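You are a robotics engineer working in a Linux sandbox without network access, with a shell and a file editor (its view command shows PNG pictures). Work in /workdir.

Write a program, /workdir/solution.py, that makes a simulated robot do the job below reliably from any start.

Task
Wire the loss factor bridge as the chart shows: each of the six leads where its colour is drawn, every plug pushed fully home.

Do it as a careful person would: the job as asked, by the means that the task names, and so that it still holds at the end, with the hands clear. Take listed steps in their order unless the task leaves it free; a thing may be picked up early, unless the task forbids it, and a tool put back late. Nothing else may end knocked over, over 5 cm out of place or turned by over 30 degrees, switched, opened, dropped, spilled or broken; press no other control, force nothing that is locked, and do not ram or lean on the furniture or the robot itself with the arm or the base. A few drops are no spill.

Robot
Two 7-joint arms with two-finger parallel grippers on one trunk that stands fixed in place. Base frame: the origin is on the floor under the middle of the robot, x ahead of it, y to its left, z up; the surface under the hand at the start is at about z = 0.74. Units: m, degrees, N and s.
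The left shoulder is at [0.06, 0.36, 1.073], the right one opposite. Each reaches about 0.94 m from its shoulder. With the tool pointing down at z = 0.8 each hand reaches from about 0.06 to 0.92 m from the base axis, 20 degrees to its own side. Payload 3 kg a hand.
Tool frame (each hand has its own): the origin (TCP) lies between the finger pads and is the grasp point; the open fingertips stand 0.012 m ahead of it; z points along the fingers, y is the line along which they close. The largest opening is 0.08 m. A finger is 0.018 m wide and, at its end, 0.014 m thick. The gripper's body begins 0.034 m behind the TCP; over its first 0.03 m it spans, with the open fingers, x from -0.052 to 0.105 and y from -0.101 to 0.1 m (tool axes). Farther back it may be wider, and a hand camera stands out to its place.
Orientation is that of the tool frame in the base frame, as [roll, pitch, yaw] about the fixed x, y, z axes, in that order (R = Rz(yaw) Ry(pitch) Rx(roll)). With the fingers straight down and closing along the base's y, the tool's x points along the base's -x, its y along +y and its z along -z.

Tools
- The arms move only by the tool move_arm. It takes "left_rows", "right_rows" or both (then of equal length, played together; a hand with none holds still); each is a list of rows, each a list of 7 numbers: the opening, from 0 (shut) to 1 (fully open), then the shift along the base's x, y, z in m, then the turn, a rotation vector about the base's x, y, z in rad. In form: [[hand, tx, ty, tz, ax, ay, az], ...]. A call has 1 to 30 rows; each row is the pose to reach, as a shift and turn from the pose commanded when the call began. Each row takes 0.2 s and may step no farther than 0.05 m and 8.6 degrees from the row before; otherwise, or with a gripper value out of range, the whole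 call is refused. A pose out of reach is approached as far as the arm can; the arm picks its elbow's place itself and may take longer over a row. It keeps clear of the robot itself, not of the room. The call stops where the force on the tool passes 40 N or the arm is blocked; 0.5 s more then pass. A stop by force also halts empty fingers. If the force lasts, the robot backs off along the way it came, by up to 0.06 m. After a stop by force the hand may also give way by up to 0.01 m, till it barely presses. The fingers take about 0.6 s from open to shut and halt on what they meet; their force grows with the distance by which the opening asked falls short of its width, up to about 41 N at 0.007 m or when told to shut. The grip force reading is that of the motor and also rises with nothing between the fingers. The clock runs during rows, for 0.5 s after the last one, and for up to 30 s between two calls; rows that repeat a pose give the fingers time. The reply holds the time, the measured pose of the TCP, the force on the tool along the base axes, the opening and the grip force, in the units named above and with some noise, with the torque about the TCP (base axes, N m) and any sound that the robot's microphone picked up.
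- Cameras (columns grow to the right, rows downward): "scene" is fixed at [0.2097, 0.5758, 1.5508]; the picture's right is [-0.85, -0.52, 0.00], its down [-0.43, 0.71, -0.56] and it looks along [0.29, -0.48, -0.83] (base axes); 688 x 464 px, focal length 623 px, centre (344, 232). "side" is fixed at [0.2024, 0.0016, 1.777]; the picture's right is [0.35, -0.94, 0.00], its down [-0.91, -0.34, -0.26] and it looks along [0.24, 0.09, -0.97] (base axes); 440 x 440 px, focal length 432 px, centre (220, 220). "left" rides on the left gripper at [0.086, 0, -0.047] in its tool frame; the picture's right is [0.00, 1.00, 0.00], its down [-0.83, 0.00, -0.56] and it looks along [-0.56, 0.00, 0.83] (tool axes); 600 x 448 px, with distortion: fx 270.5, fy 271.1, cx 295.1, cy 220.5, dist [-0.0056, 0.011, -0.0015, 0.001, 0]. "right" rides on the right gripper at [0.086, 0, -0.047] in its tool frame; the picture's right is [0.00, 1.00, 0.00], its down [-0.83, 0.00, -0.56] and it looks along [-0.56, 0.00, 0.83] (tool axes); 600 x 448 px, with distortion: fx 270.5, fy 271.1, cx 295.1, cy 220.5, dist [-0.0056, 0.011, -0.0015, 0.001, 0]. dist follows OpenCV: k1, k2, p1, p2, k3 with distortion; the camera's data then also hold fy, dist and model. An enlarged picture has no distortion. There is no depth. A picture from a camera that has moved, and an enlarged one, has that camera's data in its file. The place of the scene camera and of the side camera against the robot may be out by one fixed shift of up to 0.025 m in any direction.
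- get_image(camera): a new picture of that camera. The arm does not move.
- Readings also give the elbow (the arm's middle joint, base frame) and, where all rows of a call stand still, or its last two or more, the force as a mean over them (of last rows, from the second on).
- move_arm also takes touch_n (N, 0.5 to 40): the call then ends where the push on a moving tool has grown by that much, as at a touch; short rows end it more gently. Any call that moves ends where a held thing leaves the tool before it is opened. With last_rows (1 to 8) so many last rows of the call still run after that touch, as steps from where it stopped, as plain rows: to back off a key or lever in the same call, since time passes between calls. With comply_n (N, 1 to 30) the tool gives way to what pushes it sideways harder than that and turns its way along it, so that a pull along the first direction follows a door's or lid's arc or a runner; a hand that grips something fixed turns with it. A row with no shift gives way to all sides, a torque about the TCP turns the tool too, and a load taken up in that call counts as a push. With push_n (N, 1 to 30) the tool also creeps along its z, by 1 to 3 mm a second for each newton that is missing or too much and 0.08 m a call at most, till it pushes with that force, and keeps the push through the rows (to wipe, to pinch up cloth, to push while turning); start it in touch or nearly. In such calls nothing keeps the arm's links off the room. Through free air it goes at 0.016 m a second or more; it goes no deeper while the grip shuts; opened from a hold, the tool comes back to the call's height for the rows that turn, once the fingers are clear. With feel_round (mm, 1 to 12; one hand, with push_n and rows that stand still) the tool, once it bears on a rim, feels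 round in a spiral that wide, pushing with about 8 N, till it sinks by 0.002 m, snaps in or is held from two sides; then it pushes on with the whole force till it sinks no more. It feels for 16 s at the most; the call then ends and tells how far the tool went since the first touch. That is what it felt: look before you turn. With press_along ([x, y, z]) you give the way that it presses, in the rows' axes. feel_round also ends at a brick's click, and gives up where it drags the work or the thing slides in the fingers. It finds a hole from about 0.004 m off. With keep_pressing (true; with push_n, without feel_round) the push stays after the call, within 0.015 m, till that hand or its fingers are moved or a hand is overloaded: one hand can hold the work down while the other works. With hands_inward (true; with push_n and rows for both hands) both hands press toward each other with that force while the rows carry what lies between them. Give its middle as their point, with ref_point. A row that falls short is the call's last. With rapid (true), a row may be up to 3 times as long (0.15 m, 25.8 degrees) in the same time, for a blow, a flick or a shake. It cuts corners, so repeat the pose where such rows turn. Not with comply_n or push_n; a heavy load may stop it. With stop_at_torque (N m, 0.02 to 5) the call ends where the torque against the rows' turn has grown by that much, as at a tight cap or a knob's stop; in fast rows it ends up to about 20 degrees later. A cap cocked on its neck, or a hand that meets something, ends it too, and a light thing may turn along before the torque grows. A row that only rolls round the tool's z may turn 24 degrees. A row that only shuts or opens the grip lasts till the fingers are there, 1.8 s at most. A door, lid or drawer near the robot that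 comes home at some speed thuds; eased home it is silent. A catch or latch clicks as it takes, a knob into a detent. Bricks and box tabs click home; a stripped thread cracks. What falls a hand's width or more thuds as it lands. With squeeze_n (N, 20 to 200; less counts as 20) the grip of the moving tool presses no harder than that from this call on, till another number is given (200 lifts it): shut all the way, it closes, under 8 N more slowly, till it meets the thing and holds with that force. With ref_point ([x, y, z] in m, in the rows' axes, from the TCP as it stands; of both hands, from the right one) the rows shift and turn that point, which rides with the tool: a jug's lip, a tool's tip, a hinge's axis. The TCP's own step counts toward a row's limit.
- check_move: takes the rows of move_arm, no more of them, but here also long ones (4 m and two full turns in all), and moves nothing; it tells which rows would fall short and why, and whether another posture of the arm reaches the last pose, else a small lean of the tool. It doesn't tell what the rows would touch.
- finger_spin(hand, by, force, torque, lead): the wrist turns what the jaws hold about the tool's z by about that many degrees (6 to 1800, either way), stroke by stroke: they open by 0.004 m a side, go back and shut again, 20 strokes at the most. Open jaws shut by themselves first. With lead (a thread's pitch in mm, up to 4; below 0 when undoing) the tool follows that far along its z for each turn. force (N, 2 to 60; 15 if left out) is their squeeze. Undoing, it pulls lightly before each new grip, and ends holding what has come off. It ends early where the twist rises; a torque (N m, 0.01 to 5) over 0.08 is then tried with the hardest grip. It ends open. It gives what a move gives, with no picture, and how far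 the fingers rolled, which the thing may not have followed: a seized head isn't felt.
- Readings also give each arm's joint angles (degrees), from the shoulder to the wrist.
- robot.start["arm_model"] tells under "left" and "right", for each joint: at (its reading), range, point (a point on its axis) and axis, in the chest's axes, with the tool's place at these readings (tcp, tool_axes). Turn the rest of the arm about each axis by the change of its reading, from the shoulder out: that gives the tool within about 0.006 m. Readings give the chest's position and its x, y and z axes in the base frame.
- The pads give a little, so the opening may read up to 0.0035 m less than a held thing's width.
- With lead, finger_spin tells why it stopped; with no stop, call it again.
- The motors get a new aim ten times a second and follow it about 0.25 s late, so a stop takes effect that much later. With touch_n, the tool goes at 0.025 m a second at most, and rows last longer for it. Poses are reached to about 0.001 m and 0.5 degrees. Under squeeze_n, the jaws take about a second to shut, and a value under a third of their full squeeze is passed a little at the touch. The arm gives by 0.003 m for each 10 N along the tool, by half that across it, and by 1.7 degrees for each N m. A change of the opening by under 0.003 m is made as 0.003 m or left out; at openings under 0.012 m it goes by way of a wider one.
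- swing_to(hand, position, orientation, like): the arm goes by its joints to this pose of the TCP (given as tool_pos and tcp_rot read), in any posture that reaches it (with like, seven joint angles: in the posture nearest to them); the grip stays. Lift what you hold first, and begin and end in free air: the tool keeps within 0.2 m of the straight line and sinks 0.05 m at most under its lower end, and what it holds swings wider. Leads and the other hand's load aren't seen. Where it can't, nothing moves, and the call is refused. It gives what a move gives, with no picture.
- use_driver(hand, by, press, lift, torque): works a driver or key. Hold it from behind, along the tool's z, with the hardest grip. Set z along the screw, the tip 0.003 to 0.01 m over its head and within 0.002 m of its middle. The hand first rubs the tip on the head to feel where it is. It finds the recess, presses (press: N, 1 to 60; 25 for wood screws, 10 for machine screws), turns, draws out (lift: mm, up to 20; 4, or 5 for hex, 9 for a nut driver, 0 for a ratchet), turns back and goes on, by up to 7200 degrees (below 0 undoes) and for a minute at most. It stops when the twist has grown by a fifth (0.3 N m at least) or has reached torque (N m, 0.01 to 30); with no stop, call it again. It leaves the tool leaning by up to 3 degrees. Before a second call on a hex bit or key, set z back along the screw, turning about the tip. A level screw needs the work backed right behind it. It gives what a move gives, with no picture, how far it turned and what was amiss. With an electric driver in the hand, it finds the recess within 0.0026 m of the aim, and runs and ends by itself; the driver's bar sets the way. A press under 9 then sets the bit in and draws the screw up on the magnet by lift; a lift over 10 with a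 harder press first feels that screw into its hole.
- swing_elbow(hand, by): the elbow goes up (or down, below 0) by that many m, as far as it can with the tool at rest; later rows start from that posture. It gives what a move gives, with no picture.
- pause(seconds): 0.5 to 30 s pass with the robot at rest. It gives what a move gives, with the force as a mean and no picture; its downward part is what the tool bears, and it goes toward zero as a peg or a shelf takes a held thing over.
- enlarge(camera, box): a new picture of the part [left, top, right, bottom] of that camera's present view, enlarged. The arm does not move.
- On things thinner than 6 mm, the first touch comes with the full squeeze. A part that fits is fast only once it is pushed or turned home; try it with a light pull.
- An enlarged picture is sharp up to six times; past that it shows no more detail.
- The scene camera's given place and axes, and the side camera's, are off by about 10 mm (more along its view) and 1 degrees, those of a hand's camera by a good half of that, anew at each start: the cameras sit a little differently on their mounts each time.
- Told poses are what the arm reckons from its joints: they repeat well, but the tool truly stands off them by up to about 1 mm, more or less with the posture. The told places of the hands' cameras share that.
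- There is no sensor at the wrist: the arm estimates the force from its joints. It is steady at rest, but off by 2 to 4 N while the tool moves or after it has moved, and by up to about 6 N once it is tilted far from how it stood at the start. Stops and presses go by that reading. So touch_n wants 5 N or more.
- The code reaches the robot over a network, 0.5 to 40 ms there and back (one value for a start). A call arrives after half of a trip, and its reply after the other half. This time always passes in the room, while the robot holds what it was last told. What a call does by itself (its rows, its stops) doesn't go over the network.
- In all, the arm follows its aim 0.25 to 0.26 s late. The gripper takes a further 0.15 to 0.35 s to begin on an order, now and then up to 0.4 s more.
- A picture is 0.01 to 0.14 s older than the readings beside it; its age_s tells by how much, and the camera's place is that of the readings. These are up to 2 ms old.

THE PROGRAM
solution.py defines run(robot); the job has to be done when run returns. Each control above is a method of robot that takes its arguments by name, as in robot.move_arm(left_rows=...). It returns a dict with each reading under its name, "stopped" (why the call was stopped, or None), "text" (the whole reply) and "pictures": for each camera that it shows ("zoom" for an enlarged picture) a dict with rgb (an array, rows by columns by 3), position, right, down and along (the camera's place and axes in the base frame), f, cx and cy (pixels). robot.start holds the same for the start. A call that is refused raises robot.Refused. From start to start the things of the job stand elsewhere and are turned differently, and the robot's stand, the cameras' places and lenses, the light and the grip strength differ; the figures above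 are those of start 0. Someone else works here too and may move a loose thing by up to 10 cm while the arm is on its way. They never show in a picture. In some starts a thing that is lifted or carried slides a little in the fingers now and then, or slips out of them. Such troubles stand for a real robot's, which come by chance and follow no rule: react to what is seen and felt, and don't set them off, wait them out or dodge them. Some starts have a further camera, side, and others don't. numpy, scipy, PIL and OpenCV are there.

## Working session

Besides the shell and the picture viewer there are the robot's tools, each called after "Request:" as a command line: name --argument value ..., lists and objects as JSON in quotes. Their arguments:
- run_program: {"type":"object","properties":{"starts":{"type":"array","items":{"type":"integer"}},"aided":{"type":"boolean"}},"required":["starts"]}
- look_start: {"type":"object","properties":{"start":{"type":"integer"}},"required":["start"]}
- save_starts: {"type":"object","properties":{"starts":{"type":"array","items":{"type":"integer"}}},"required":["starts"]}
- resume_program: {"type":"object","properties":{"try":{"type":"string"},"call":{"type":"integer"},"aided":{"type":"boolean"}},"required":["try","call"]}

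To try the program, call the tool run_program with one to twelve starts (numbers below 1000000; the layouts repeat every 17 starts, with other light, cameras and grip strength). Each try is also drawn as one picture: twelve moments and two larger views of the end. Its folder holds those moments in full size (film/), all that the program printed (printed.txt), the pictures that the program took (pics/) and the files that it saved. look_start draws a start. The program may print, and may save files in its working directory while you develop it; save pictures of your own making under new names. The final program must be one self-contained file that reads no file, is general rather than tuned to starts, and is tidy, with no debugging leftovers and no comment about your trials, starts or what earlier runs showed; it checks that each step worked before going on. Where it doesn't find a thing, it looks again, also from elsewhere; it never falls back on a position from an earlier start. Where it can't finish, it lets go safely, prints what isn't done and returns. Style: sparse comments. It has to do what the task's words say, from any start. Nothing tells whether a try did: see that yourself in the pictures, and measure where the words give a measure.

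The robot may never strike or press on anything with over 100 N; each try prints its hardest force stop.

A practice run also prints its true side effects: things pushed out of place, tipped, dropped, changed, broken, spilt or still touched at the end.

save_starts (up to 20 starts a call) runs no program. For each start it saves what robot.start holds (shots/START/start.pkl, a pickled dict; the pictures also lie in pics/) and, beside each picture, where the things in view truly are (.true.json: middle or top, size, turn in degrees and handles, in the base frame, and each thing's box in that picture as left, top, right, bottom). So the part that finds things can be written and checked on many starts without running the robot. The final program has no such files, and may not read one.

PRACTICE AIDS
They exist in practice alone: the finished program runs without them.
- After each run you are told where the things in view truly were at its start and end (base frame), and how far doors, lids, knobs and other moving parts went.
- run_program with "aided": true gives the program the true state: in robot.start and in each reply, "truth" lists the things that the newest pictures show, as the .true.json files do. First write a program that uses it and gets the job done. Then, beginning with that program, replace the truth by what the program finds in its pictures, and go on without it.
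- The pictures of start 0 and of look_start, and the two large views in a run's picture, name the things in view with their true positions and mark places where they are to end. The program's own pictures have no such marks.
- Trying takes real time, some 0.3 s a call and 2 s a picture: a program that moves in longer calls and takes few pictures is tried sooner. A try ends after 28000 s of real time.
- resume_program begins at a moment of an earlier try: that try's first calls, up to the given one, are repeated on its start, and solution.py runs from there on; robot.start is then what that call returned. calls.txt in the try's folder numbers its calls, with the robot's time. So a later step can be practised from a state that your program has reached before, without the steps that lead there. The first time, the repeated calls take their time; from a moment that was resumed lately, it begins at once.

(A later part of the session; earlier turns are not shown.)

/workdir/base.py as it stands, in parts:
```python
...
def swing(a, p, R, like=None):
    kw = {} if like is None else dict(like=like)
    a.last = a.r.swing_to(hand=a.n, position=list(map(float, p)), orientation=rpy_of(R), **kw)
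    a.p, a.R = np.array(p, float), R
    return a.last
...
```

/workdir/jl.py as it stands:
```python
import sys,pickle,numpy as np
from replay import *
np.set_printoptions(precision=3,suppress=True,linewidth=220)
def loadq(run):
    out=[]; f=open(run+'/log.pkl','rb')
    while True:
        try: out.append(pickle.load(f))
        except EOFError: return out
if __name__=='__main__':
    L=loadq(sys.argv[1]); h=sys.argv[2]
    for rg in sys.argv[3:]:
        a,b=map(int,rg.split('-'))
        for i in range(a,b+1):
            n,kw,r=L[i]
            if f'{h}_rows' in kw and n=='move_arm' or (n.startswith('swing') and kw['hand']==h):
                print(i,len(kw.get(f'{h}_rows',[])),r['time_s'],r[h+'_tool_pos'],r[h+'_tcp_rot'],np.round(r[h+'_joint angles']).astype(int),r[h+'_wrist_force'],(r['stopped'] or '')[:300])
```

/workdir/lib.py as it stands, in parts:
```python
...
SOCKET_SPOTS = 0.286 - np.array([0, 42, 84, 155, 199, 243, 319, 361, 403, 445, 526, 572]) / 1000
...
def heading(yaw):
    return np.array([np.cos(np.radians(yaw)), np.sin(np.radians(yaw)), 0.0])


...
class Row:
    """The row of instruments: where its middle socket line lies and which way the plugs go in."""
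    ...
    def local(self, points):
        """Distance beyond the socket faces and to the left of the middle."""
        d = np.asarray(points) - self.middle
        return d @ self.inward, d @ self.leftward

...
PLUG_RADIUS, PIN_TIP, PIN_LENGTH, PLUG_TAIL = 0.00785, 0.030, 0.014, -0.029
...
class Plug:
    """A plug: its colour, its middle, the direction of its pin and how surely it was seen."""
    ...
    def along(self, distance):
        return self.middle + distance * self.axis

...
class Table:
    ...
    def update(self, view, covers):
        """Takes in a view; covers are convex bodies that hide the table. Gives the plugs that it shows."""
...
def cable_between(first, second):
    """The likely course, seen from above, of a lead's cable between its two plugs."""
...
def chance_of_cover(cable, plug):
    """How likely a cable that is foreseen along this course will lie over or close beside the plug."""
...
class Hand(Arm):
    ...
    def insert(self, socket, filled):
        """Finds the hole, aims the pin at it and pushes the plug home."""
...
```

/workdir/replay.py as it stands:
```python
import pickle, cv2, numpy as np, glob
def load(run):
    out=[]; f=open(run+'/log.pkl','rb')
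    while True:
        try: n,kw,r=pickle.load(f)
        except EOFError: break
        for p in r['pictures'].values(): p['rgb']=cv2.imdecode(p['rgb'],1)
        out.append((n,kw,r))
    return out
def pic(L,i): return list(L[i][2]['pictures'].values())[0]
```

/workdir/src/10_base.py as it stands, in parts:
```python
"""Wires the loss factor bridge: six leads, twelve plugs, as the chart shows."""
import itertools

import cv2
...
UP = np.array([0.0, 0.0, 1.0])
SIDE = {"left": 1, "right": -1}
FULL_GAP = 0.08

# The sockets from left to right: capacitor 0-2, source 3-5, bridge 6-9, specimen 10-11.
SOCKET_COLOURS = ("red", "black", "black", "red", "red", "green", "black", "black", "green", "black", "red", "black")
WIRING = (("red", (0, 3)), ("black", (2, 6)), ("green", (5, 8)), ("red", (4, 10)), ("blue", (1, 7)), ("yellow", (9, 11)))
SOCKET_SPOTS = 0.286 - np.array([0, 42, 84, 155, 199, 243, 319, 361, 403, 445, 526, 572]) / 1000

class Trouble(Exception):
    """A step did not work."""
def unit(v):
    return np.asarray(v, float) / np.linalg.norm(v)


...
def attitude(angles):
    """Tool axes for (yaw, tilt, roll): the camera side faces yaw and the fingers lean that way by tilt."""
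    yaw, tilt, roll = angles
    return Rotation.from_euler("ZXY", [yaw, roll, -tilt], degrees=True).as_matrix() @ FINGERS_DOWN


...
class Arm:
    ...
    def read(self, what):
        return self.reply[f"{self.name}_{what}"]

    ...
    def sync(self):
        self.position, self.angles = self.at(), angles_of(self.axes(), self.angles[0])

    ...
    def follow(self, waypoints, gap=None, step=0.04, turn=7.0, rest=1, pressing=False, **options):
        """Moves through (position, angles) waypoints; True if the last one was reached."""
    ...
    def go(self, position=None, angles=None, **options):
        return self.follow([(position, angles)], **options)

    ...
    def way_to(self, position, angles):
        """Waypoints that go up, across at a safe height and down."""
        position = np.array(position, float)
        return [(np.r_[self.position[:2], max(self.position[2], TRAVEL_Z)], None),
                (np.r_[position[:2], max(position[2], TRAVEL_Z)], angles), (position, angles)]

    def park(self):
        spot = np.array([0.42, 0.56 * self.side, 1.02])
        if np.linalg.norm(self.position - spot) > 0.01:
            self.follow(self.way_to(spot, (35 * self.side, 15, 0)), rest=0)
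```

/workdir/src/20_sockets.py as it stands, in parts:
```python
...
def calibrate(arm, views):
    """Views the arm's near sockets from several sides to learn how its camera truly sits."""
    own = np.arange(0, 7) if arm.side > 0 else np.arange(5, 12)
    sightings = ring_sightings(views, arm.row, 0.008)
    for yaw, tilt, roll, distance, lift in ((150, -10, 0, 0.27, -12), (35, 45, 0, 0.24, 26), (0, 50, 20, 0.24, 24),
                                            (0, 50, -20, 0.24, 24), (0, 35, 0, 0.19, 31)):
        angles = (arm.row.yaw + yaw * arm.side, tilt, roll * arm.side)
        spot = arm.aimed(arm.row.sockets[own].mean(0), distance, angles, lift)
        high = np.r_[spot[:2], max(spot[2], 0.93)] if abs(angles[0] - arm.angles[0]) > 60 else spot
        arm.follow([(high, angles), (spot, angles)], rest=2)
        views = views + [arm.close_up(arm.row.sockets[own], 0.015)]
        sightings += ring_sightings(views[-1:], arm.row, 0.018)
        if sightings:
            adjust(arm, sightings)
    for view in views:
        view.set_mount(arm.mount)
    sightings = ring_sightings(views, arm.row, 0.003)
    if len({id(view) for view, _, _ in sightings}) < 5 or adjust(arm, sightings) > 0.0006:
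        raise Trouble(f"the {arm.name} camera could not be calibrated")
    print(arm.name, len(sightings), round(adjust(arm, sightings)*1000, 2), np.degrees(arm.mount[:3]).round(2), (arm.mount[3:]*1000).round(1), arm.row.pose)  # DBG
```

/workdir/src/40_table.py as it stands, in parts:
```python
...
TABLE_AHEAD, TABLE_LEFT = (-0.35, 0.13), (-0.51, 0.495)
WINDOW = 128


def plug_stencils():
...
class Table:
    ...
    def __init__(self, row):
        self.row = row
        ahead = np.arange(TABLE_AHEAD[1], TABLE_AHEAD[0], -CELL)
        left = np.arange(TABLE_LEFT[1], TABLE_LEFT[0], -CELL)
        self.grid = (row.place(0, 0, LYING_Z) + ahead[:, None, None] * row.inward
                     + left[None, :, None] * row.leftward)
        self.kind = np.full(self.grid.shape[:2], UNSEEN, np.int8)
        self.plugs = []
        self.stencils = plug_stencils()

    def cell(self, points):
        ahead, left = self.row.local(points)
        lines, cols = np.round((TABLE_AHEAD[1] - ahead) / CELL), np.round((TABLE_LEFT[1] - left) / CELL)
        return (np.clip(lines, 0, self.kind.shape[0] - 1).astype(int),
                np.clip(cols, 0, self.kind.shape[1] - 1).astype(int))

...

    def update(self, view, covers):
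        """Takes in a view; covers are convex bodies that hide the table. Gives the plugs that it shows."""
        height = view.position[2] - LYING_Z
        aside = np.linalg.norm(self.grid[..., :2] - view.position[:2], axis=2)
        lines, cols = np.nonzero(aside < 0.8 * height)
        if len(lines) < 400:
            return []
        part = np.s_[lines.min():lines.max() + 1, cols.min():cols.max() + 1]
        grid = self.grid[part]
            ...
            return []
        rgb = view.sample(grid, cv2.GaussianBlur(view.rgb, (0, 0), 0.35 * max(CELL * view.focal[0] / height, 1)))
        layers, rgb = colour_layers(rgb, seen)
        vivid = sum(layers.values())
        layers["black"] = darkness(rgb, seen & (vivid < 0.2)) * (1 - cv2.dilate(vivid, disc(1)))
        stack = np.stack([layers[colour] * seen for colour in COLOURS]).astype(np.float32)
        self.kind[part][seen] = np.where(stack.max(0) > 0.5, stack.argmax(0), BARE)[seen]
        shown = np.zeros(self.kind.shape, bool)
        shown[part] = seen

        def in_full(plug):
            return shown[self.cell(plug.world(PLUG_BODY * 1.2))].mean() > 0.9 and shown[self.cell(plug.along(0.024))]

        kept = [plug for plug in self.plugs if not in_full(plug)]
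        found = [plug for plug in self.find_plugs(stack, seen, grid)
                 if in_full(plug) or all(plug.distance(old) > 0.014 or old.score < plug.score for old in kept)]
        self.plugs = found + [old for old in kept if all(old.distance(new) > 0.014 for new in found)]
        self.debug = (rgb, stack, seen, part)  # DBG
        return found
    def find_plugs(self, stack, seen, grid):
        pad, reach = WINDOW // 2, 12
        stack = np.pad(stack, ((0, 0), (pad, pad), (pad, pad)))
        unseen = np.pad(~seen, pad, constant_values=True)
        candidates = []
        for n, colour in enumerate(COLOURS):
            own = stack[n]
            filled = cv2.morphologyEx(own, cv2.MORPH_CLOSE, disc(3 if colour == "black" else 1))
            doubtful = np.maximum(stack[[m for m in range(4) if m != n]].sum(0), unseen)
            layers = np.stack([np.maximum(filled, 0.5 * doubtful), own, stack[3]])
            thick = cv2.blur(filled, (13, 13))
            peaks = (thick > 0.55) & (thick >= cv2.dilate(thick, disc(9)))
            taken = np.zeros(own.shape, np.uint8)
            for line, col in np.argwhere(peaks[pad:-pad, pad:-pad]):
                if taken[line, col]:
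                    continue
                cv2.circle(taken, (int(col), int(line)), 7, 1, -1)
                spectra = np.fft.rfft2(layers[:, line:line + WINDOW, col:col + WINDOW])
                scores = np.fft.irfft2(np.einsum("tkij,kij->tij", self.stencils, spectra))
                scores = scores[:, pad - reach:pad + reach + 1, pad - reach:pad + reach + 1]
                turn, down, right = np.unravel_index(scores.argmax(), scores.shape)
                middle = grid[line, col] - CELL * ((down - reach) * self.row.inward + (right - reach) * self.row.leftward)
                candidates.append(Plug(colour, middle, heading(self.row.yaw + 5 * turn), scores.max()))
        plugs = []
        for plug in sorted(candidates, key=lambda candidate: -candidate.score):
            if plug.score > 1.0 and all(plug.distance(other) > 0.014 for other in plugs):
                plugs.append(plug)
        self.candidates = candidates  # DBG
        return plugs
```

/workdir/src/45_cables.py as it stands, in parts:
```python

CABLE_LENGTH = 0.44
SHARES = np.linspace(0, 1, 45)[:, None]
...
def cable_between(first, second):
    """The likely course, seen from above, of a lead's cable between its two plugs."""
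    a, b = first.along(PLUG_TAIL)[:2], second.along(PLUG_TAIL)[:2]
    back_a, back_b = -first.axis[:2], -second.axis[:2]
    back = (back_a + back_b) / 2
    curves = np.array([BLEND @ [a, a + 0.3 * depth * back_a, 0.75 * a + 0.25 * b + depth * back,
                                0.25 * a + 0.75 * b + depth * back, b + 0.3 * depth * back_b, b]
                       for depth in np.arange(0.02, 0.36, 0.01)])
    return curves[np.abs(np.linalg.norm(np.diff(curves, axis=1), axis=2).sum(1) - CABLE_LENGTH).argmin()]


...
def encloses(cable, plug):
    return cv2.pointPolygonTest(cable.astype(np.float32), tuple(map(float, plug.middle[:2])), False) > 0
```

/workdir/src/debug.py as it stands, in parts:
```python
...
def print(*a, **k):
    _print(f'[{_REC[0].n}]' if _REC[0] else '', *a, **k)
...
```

View /workdir/v/a.png

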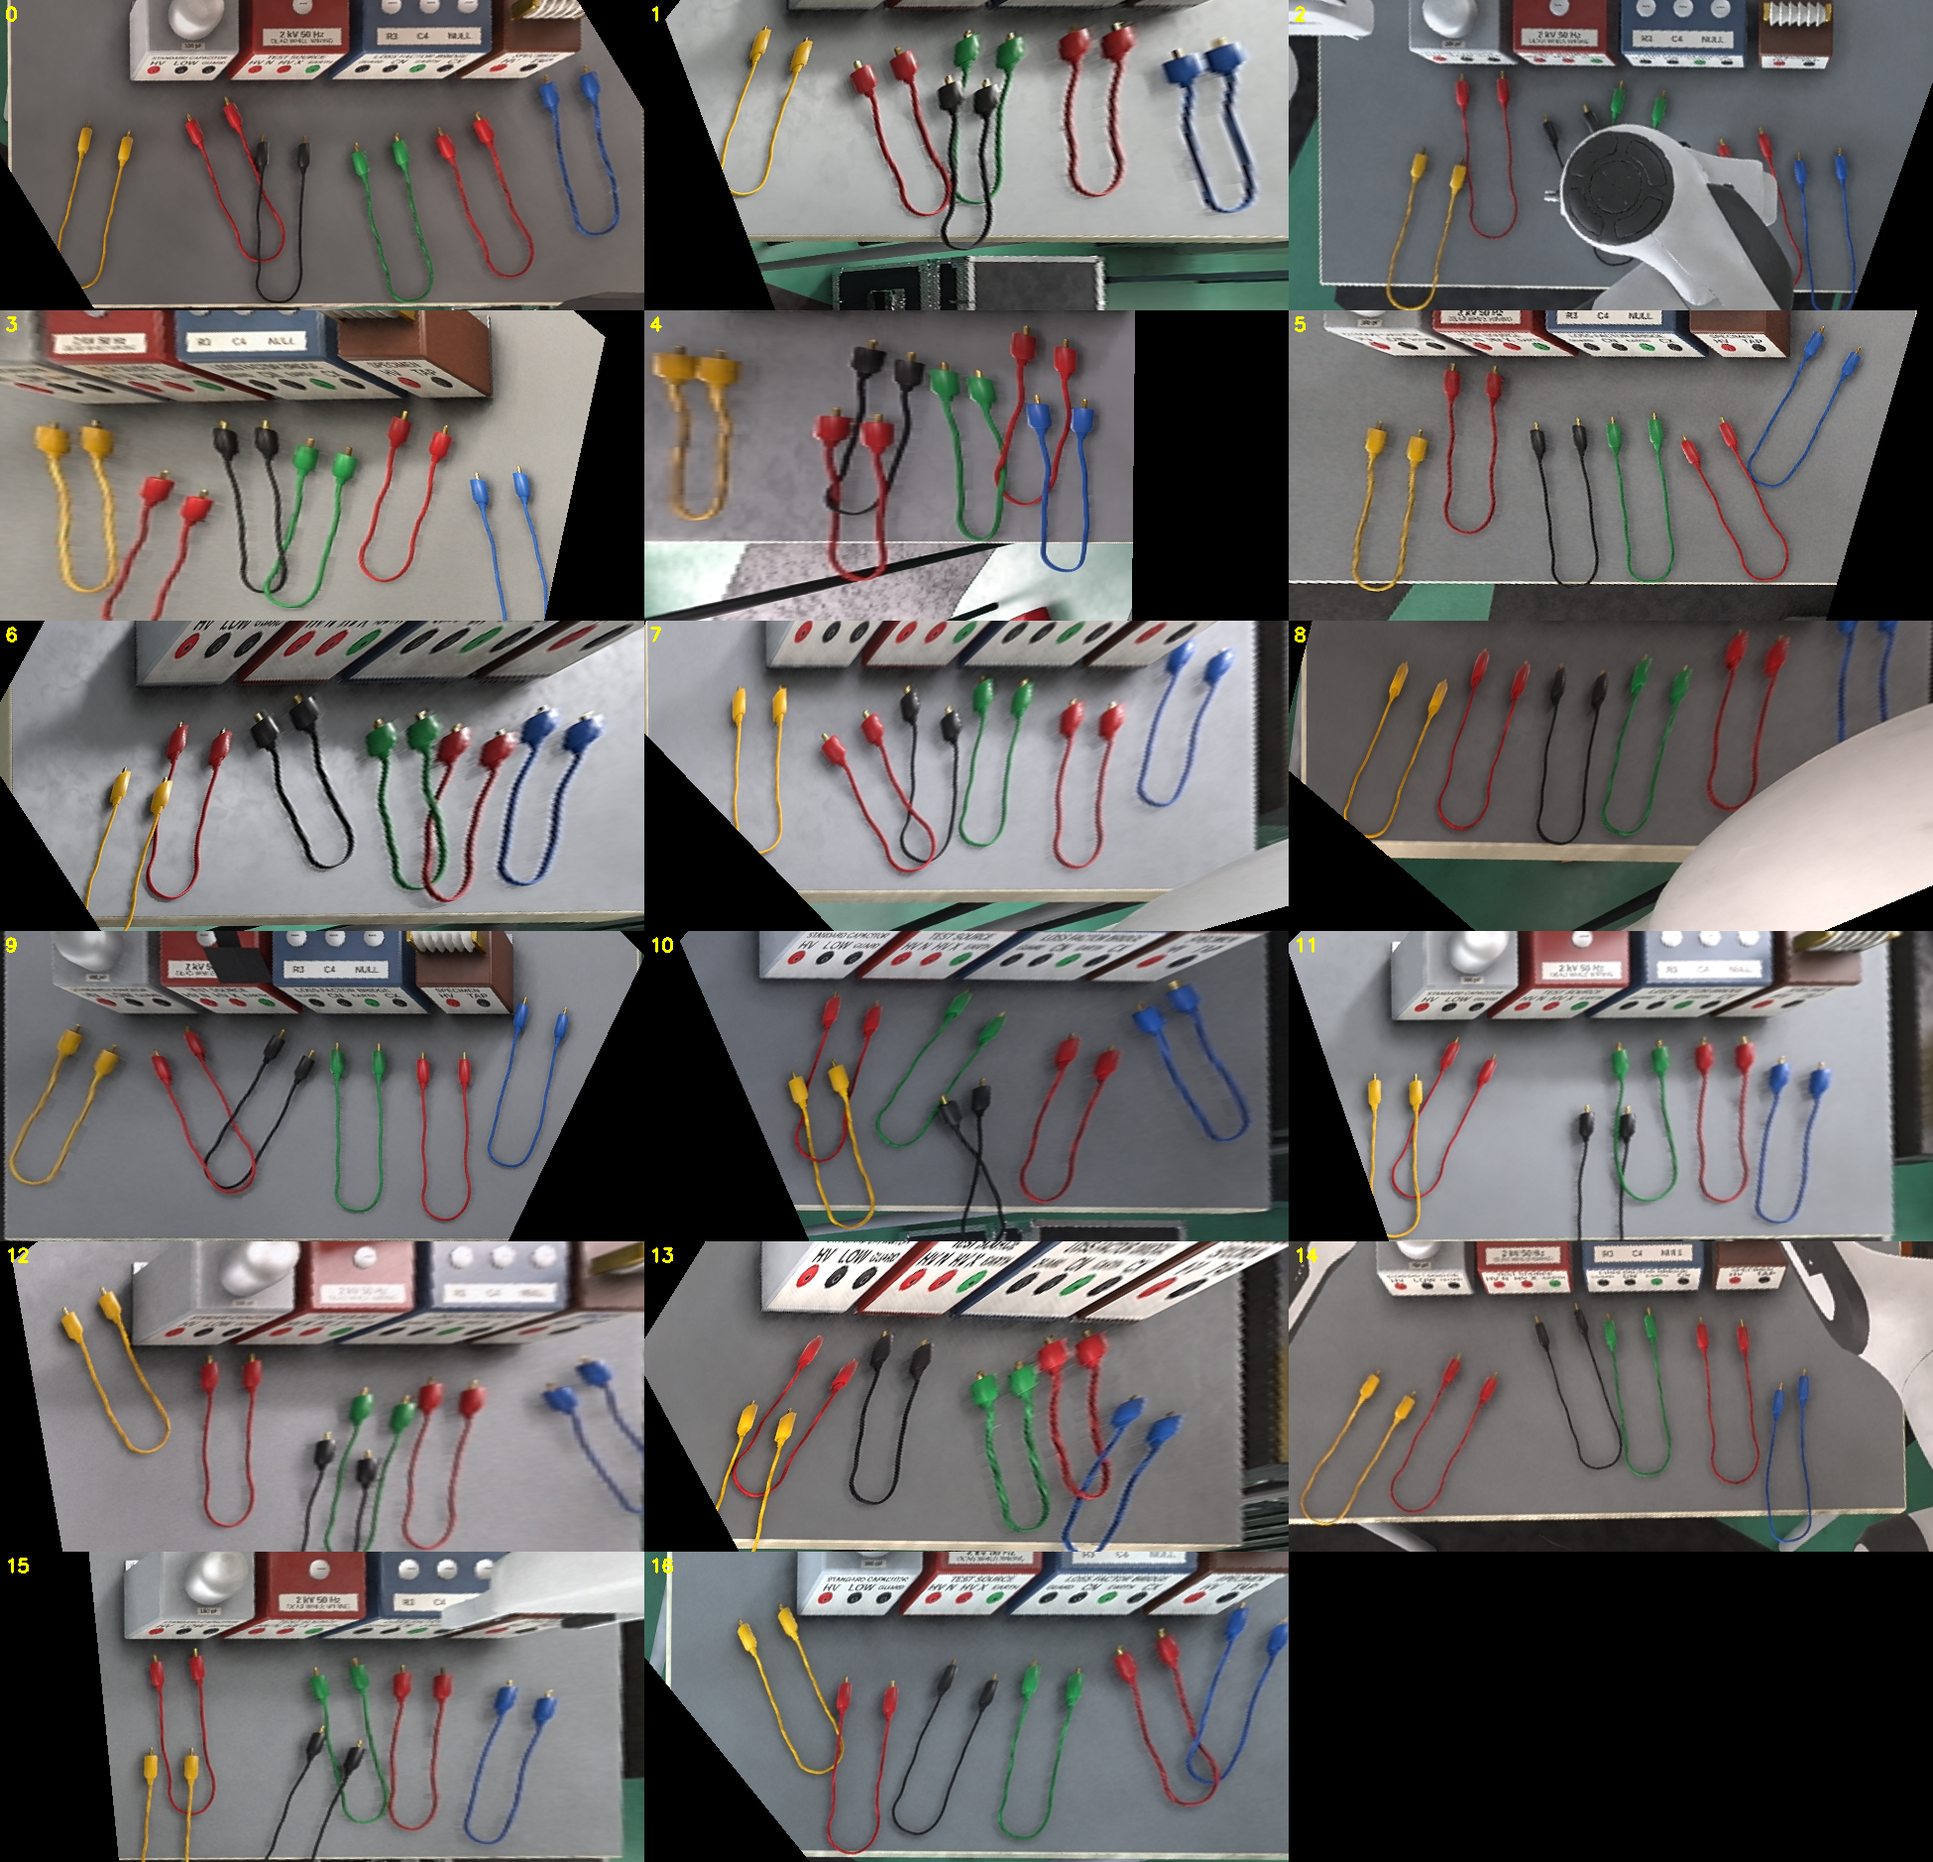

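```bash
cd /workdir
python3 - <<'E'
import json,pickle,numpy as np
T=json.load(open('shots/4/pics/000_scene.true.json'))
T=T if isinstance(T,list) else T['things']
for t in T: print({k:v for k,v in t.items() if k!='box'})
s=pickle.load(open('shots/0/start.pkl','rb'))
print(np.array(s['arm_model']['left']['point']), s['left_elbow'])
E
```

```text
{'name': 'yellow test lead', 'centre': [0.504, 0.42, 0.743], 'corners': [[0.424, 0.455, 0.742], [0.418, 0.403, 0.742], [0.611, 0.376, 0.748], [0.618, 0.441, 0.748]], 'top_z': 0.748}
{'name': 'yellow test plug', 'centre': [0.646, 0.438, 0.748], 'size': [0.016, 0.016, 0.06], 'yaw': -96.0, 'tilt': 90, 'foot_top_z': [0.74, 0.756]}
{'name': 'yellow test plug', 'centre': [0.639, 0.373, 0.748], 'size': [0.016, 0.016, 0.06], 'yaw': -96.0, 'tilt': 90, 'foot_top_z': [0.74, 0.756]}
{'name': 'red test lead', 'centre': [0.407, 0.169, 0.743], 'corners': [[0.327, 0.208, 0.739], [0.322, 0.154, 0.737], [0.513, 0.123, 0.748], [0.523, 0.193, 0.749]], 'top_z': 0.75}
{'name': 'red test plug', 'centre': [0.551, 0.191, 0.748], 'size': [0.016, 0.016, 0.06], 'yaw': -94.0, 'tilt': 88, 'foot_top_z': [0.739, 0.757]}
{'name': 'red test plug', 'centre': [0.541, 0.124, 0.748], 'size': [0.016, 0.016, 0.06], 'yaw': -89.0, 'tilt': 89, 'foot_top_z': [0.74, 0.756]}
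{'name': 'black test lead', 'centre': [0.51, 0.148, 0.744], 'corners': [[0.438, 0.202, 0.747], [0.422, 0.153, 0.744], [0.606, 0.082, 0.748], [0.626, 0.148, 0.748]], 'top_z': 0.748}
{'name': 'black test plug', 'centre': [0.653, 0.14, 0.748], 'size': [0.016, 0.016, 0.06], 'yaw': -106.0, 'tilt': 90, 'foot_top_z': [0.74, 0.756]}
{'name': 'black test plug', 'centre': [0.634, 0.077, 0.748], 'size': [0.016, 0.016, 0.06], 'yaw': -99.0, 'tilt': 90, 'foot_top_z': [0.74, 0.756]}
{'name': 'green test lead', 'centre': [0.474, -0.021, 0.744], 'corners': [[0.59, 0.019, 0.748], [0.386, -0.001, 0.743], [0.388, -0.049, 0.747], [0.579, -0.041, 0.748]], 'top_z': 0.748}
{'name': 'green test plug', 'centre': [0.618, 0.021, 0.748], 'size': [0.016, 0.016, 0.06], 'yaw': -86.0, 'tilt': 90, 'foot_top_z': [0.74, 0.756]}
{'name': 'green test plug', 'centre': [0.607, -0.035, 0.748], 'size': [0.016, 0.016, 0.06], 'yaw': -78.0, 'tilt': 90, 'foot_top_z': [0.74, 0.756]}
{'name': 'red test lead', 'centre': [0.525, -0.107, 0.744], 'corners': [[0.451, -0.058, 0.743], [0.438, -0.11, 0.742], [0.624, -0.162, 0.748], [0.644, -0.095, 0.748]], 'top_z': 0.748}
{'name': 'red test plug', 'centre': [0.672, -0.1, 0.748], 'size': [0.016, 0.016, 0.06], 'yaw': -99.0, 'tilt': 90, 'foot_top_z': [0.74, 0.756]}
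{'name': 'red test plug', 'centre': [0.652, -0.163, 0.748], 'size': [0.016, 0.016, 0.06], 'yaw': -92.0, 'tilt': 90, 'foot_top_z': [0.74, 0.756]}
{'name': 'blue test lead', 'centre': [0.425, -0.154, 0.743], 'corners': [[0.339, -0.123, 0.739], [0.336, -0.171, 0.74], [0.533, -0.187, 0.748], [0.54, -0.127, 0.748]], 'top_z': 0.748}
[[0.06   0.36   0.    ]
 [0.06   0.36   0.    ]
 [0.0612 0.3598 0.316 ]
 [0.1426 0.3465 0.3157]
 [0.525  0.2836 0.2518]
 [0.525  0.2836 0.2518]
 [0.6119 0.2693 0.1448]] [0.1431, 0.3461, 1.389]
```

```bash
cd /workdir && cat > t10.py <<'E'
import lib as S, json, numpy as np, functools, itertools
for k in range(17):
    T=[]
    for c in ('scene','side','left','right'):
        try: t=json.load(open(f'shots/{k}/pics/000_{c}.true.json'))
        except FileNotFoundError: continue
        T+=[x for x in (t if isinstance(t,list) else t['things']) if all(x['centre']!=y['centre'] for y in T)]
    ym=np.mean([t['centre'][1] for t in T if 'lead' in t['name']])
    P=[S.Plug(t['name'].split()[0],t['centre'],S.heading(t['yaw']+90)) for t in T if 'plug' in t['name']]
    xm=max(p.middle[0] for p in P if abs(p.middle[1]-ym)<0.3)
    x=min(v for v in (.626,.676,.726) if v>xm+0.038)
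    row=S.Row([x,ym,0.78,0])
    ends={}
    for col,socks in (('red',(0,3,4,10)),('black',(2,6)),('green',(5,8))):
        ps=sorted([p for p in P if p.colour==col],key=lambda p:-p.middle[1])
        ends.update(zip(socks,ps))
    if len(ends)<8: print(k,'missing'); continue
    leads=[(0,3),(2,6),(5,8),(4,10)]
    home={s:S.Plug('',row.sockets[s]-0.016*row.inward,row.inward) for s in ends}
    @functools.cache
    def cover(lead,state,s):
        c=S.cable_between(*[home[a] if h else ends[a] for a,h in zip(lead,state)])
        return S.chance_of_cover(c,ends[s])*(1 if any(state) else 0.3)
    def risk(done,s): return sum(cover(l,tuple(a in done for a in l),s) for l in leads if s not in l)
    def cross(done,s):
        l=next(l for l in leads if s in l); o=l[1-l.index(s)]
        if o in done: return 0
        d=(S.SOCKET_SPOTS[s]-row.local(ends[o].middle)[1])*(1 if s==l[0] else -1)
        return 0.6*(d<0)+0.3*(d<0.03)+2*(np.linalg.norm(home[s].middle-ends[o].middle)>0.44)
    @functools.cache
    def best(done):
        if len(done)==8: return 0,()
        return min((risk(done,s)+cross(done,s)+best(done|{s})[0],((s,round(risk(done,s),2),cross(done,s)),)+best(done|{s})[1]) for s in ends if s not in done)
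    c,o=best(frozenset()); d=frozenset(); f=0
    for s in (0,3,2,6,5,8,4,10): f+=risk(d,s); d|={s}
    print(k,'%.2f (fixed %.2f)'%(c,f),' '.join(f'{s}'+(f'({r})' if r>0.1 else '')+('X' if x else '') for s,r,x in o))
E
python3 t10.py
```

```text
0 1.26 (fixed 2.23) 0 5 6(0.17) 3 2(1.0) 4 8 10
1 1.39 (fixed 2.39) 0 3 6(0.13) 2(0.26) 5 4 8(1.0) 10
2 1.14 (fixed 1.67) 6(0.18) 0 5(0.15) 3 2(0.64) 10 8(0.15) 4
3 0.34 (fixed 0.93) 0 3 2 10 5 6(0.33) 8 4
4 0.85 (fixed 0.86) 0(0.18) 3(0.23) 2 5 8 6(0.43) 4 10
5 1.19 (fixed 1.52) 0 6 3 2(0.16) 5(1.0) 4 8 10
6 1.29 (fixed 1.29) 0 2 8 6 3(1.0) 5(0.28) 4 10
7 1.39 (fixed 1.53) 0 3 6 5(0.77) 2(0.6) 4 8 10
8 1.03 (fixed 1.07) 0 3 2 5 6(0.95) 8 4 10
9 0.43 (fixed 0.74) 0 3 2 5 6(0.43) 8 4 10
10 1.34 (fixed 1.54) 5(0.23) 4 8(0.33) 10 6(0.72) 0 3 2
11 0.13 (fixed 1.30) 0 3 2 5 6(0.13) 8 4 10
12 0.64 (fixed 2.15) 0 3 2 5 6(0.58) 4 8 10
13 0.30 (fixed 0.30) 3 8 6 0 2(0.25) 5 4 10
14 0.08 (fixed 1.00) 0 3 2 8 5 6 4 10
15 1.23 (fixed 2.64) 0 3 2(0.2) 5 4 8 6(1.02) 10
16 1.14 (fixed 1.16) 0 3 2(0.16) 5 6(0.98) 8 4 10
```

```bash
cd /workdir && cp -r src src_old1 && python3 - <<'E'
import re
def sub(path, old, new, count=1):
    s=open(path).read()
    assert old in s, (path, old)
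    open(path,'w').write(s.replace(old,new) if count==0 else s.replace(old,new,count))
import glob
for f in glob.glob('src/[1-8]*.py'):
    s=open(f).read()
    s='\n'.join(l.replace('print(','dbg(') if l.endswith('# DBG') else l for l in s.split('\n'))
    open(f,'w').write(s)
p='src/10_base.py'
sub(p,'import itertools\n','import functools\nimport itertools\n')
sub(p,'''WIRING = (("red", (0, 3)), ("black", (2, 6)), ("green", (5, 8)), ("red", (4, 10)), ("blue", (1, 7)), ("yellow", (9, 11)))
''','''WIRING = {(0, 3): "red", (2, 6): "black", (5, 8): "green", (4, 10): "red", (1, 7): "blue", (9, 11): "yellow"}
LEAD_OF = {socket: lead for lead in WIRING for socket in lead}
MATE = {socket: sum(lead) - socket for socket, lead in LEAD_OF.items()}
''')
sub(p,'FULL_GAP = 0.08\n','FULL_GAP = 0.08\nELBOW_OUT = 55\n')
s=open(p).read()
s=s[:s.index('    def park(self):')]+'''    def swivel(self):
        """How far the elbow is swung outwards round the line from shoulder to wrist, and its height at no swing."""
        model = self.robot.start["arm_model"][self.name]
        points, turns = np.array(model["point"]), np.radians(np.subtract(self.read("joint angles"), model["at"]))
        wrist = points[4]
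        for k in (3, 2, 1, 0):
            wrist = points[k] + Rotation.from_rotvec(turns[k] * unit(model["axis"][k])).apply(wrist - points[k])
        line = unit(wrist - points[0])
        elbow = np.subtract(self.read("elbow"), self.reply["chest position"]) - points[0]
        up = unit(UP - line[2] * line)
        high, out = elbow @ up, self.side * elbow @ np.cross(up, line)
        return np.degrees(np.arctan2(out, high)), np.hypot(high, out) * up[2]

    def take_posture(self):
        """Swings the arm into the posture with the elbow out, in which the wrist has room on all sides."""
        spot, angles = np.array([0.45, 0.33 * self.side, 1.02]), (35 * self.side, 25, 0)
        self.follow(self.way_to(spot, self.angles))
        try:
            self.reply = self.robot.swing_to(
                hand=self.name, position=spot.tolist(), like=[-107, 59, 119, 159, -79, 72, -83],
                orientation=Rotation.from_matrix(attitude(angles)).as_euler("xyz", degrees=True).tolist())
        except self.robot.Refused as refusal:
            raise Trouble(f"the {self.name} arm cannot change its posture: {refusal}") from None
        self.angles[0] = angles[0]
        self.sync()

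    def keep_elbow_out(self):
        swivel, height = self.swivel()
        dbg("   swivel", self.name, round(swivel), np.round(self.read("joint angles")).astype(int))  # DBG
        if swivel < 10:
            self.take_posture()
        elif abs(swivel - ELBOW_OUT) > 9:
            by = height * (np.cos(np.radians(ELBOW_OUT)) - np.cos(np.radians(swivel)))
            try:
                self.reply = self.robot.swing_elbow(hand=self.name, by=float(by))
            except self.robot.Refused:
                return
            self.sync()
            dbg("   swung to", round(self.swivel()[0]))  # DBG

    def park(self):
        spot = np.array([0.48, 0.56 * self.side, 1.03])
        if np.linalg.norm(self.position - spot) > 0.02:
            self.follow(self.way_to(spot, (25 * self.side, 20, 0)), rest=0)
'''
open(p,'w').write(s)

p='src/20_sockets.py'
sub(p,'''        high = np.r_[spot[:2], max(spot[2], 0.93)] if abs(angles[0] - arm.angles[0]) > 60 else spot
        arm.follow([(high, angles), (spot, angles)], rest=2)
''','''        if abs(angles[0] - arm.angles[0]) > 80:
            arm.take_posture()
        arm.go(spot, angles, rest=2)
''')

p='src/40_table.py'
sub(p,'''        self.plugs = []
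''','''        self.fresh = np.zeros(self.kind.shape, bool)
        self.plugs = []
''')
sub(p,'''        shown[part] = seen
''','''        shown[part] = seen
        self.fresh |= shown
''')
sub(p,'''    def update(self, view, covers):''','''    def is_fresh(self, points):
        return self.fresh[self.cell(points)]

    def update(self, view, covers):''')
sub(p,'if plug.score > 1.0 and all','if plug.score > 0.9 and all')
sub(p,'WINDOW = 128\n','WINDOW = 128\nSURE = 1.12\n')

p='src/45_cables.py'
s=open(p).read()
s=s.replace('''    back = (back_a + back_b) / 2
''','''    back = (back_a + back_b) / 2
    wide = unit(b - a) * max(0.03 - 0.12 * np.linalg.norm(b - a), 0)
''').replace('0.75 * a + 0.25 * b + depth * back,','0.75 * a + 0.25 * b + depth * back - wide,').replace('0.25 * a + 0.75 * b + depth * back,','0.25 * a + 0.75 * b + depth * back + wide,').replace('CABLE_LENGTH = 0.44','CABLE_LENGTH = 0.45')
s+='''

def home_plug(row, socket):
    return Plug(WIRING[LEAD_OF[socket]], row.sockets[socket] - 0.016 * row.inward, row.inward)


def span(first, second):
    return float(np.linalg.norm(first.along(PLUG_TAIL) - second.along(PLUG_TAIL)))


def lead_over(row, socket, plug, mate):
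    """How far the plug lies to its own side of its mate; below zero the two have changed sides."""
    return (row.local(plug.middle)[1] - row.local(mate.middle)[1]) * np.sign(MATE[socket] - socket)


class Forecast:
    """Foresees which loose plugs the cables will come to lie on, and the order that spares them best."""

    def __init__(self, row, ends, filled, leads, moved=None):
        self.row, self.ends, self.filled, self.leads, self.moved = row, ends, frozenset(filled), leads, moved
        self.cable, self.cover, self.best = (functools.cache(f) for f in (self.cable, self.cover, self.best))

    def end(self, socket, done):
        return home_plug(self.row, socket) if socket in done else self.ends[socket]

    def cable(self, lead, done):
        return cable_between(*(self.end(socket, done) for socket in lead))

    def cover(self, socket, lead, done):
        as_it_lies = done == self.filled.intersection(lead) and self.moved not in lead
        return chance_of_cover(self.cable(lead, done), self.ends[socket]) * (0.3 if as_it_lies else 1.0)

    def risk(self, socket, done):
        return sum(self.cover(socket, lead, done.intersection(lead)) for lead in self.leads if socket not in lead)

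    def strain(self, socket, done):
        """A cost for twisting the lead or dragging its other plug along."""
        home, mate = home_plug(self.row, socket), self.end(MATE[socket], done)
        margin = lead_over(self.row, socket, home, mate)
        return 0.6 * (margin < 0) + 0.4 * (margin < 0.035) + 1.0 * (span(home, mate) > CABLE_LENGTH - 0.04)

    def best(self, done):
        """The least cost of bringing the other plugs home, and that order with each plug's risk."""
        plans = []
        for socket in set(itertools.chain(*self.leads)) - done:
            cost, order = self.best(done | {socket})
            risk = self.risk(socket, done)
            plans.append((cost + risk + self.strain(socket, done) - 0.0005 * socket * len(done), [(socket, risk), *order]))
        return min(plans, default=(0.0, []))

    def in_the_way(self, socket):
        """Whether any lead will at some time lie round or near this socket's plug."""
        states = [(lead, self.filled.union(done).intersection(lead))
                  for lead in self.leads for done in (lead[:1], lead[1:], lead)]
        return any(self.cover(socket, lead, done) > 0.1 or encloses(self.cable(lead, done), self.ends[socket])
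                   for lead, done in states)
'''
open(p,'w').write(s)
E
cat > src/debug.py <<'E'


import pickle as _pk, time as _tm
class _Rec:
    def __init__(s, r):
        s._r = r; s.Refused = r.Refused; s.start = r.start; s._f = open('log.pkl', 'wb'); s.n = 0; s.t = 0
        s._dump('start', {}, r.start)
    def _dump(s, name, kw, rep):
        rep = dict(rep)
        rep['pictures'] = {c: dict(p, rgb=cv2.imencode('.png', p['rgb'])[1]) for c, p in rep.get('pictures', {}).items()}
        _pk.dump((name, kw, rep), s._f); s._f.flush()
    def __getattr__(s, name):
        def call(**kw):
            try: rep = getattr(s._r, name)(**kw)
            except s.Refused as e:
                dbg('REFUSED', name, str(e)[:300]); raise
            s.n += 1; s._dump(name, kw, rep); s.t = rep.get('time_s', s.t)
            if rep.get('stopped'): dbg(f'    {name} stopped:', rep['stopped'][:130])
            return rep
        return call
_run = run
_print = print
_REC = [None]
_F = [None]
def dbg(*a):
    _print(f'[{_REC[0].n}]' if _REC[0] else '', *a, file=_F[0], flush=True)
def print(*a):
    dbg('!!', *a); _print(f'[{_REC[0].n}]' if _REC[0] else '', *a)
def run(robot):
    np.set_printoptions(precision=3, suppress=True, linewidth=200)
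    _F[0] = open('dbg.txt', 'w')
    _REC[0] = _Rec(robot); t = _tm.time()
    try: _run(_REC[0])
    finally: dbg('real', round(_tm.time()-t), 'sim', _REC[0].t)
E
python3 - <<'E'
import sys; sys.path.insert(0,'/workdir')
from jl import *
L=loadq('/workdir/runs/010_start13')
for i in (5,60,64): print(i,L[i][0],[k for k in L[i][2]])
print([ (i,r['text'][:400]) for i,(n,kw,r) in enumerate(L) if 'snap' in r.get('text','')][:1])
print([ (i,r['text'][-200:], r.get('heard')) for i,(n,kw,r) in enumerate(L) if 'snap' in r.get('text','')][:1])
E
```

```text
5 enlarge ['stopped', 'text', '2.00 times; it has an f, cx and cy of its own', 'pictures']
60 move_arm ['stopped', 'text', 'time_s', 'left_tool_pos', 'left_tcp_rot', 'left_wrist_force', 'left_torque', 'left_finger_gap', 'left_grasp_force', 'left_joint angles', 'left_elbow', 'right_tool_pos', 'right_tcp_rot', 'right_wrist_force', 'right_torque', 'right_finger_gap', 'right_grasp_force', 'right_joint angles', 'right_elbow', "left joints allow a turn about the tool's z of", 'chest position', 'chest axes', 'pictures']
64 move_arm ['stopped', 'text', 'time_s', 'left_tool_pos', 'left_tcp_rot', 'left_wrist_force', 'left_torque', 'left_finger_gap', 'left_grasp_force', 'left_joint angles', 'left_elbow', 'right_tool_pos', 'right_tcp_rot', 'right_wrist_force', 'right_torque', 'right_finger_gap', 'right_grasp_force', 'right_joint angles', 'right_elbow', "left joints allow a turn about the tool's z of", 'chest position', 'chest axes', 'pictures']
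[(65, 'time_s: 94.6\nleft_tool_pos: [0.6044, 0.402, 0.791]\nleft_tcp_rot: [179.9, -34.1, 0.6]\nleft_wrist_force: [-17.8, 0.2, 0.2]\nleft_torque: [0.13, -0.15, 0.16]\nleft_finger_gap: 0.0148\nleft_grasp_force: 34.7\nleft_joint angles: [-88.1, 82.0, 68.9, 133.3, -131.1, 48.7, -116.8]\nleft_elbow: [0.148, 0.6739, 1.088]\nright_tool_pos: [0.4196, -0.5602, 1.0199]\nright_tcp_rot: [179.9, -15.0, -35.1]\nright_wrist_force')]
[(65, "0.382, 1.387]\nleft joints allow a turn about the tool's z of: [180.0, -240.0]\nchest position: [-0.0003, -0.0, 1.0731]\nchest axes: [[1.0, 0.0, 0.0004], [0.0, 1.0, 0.0], [-0.0004, 0.0, 1.0]]\nheard: snap", 'snap')]
```

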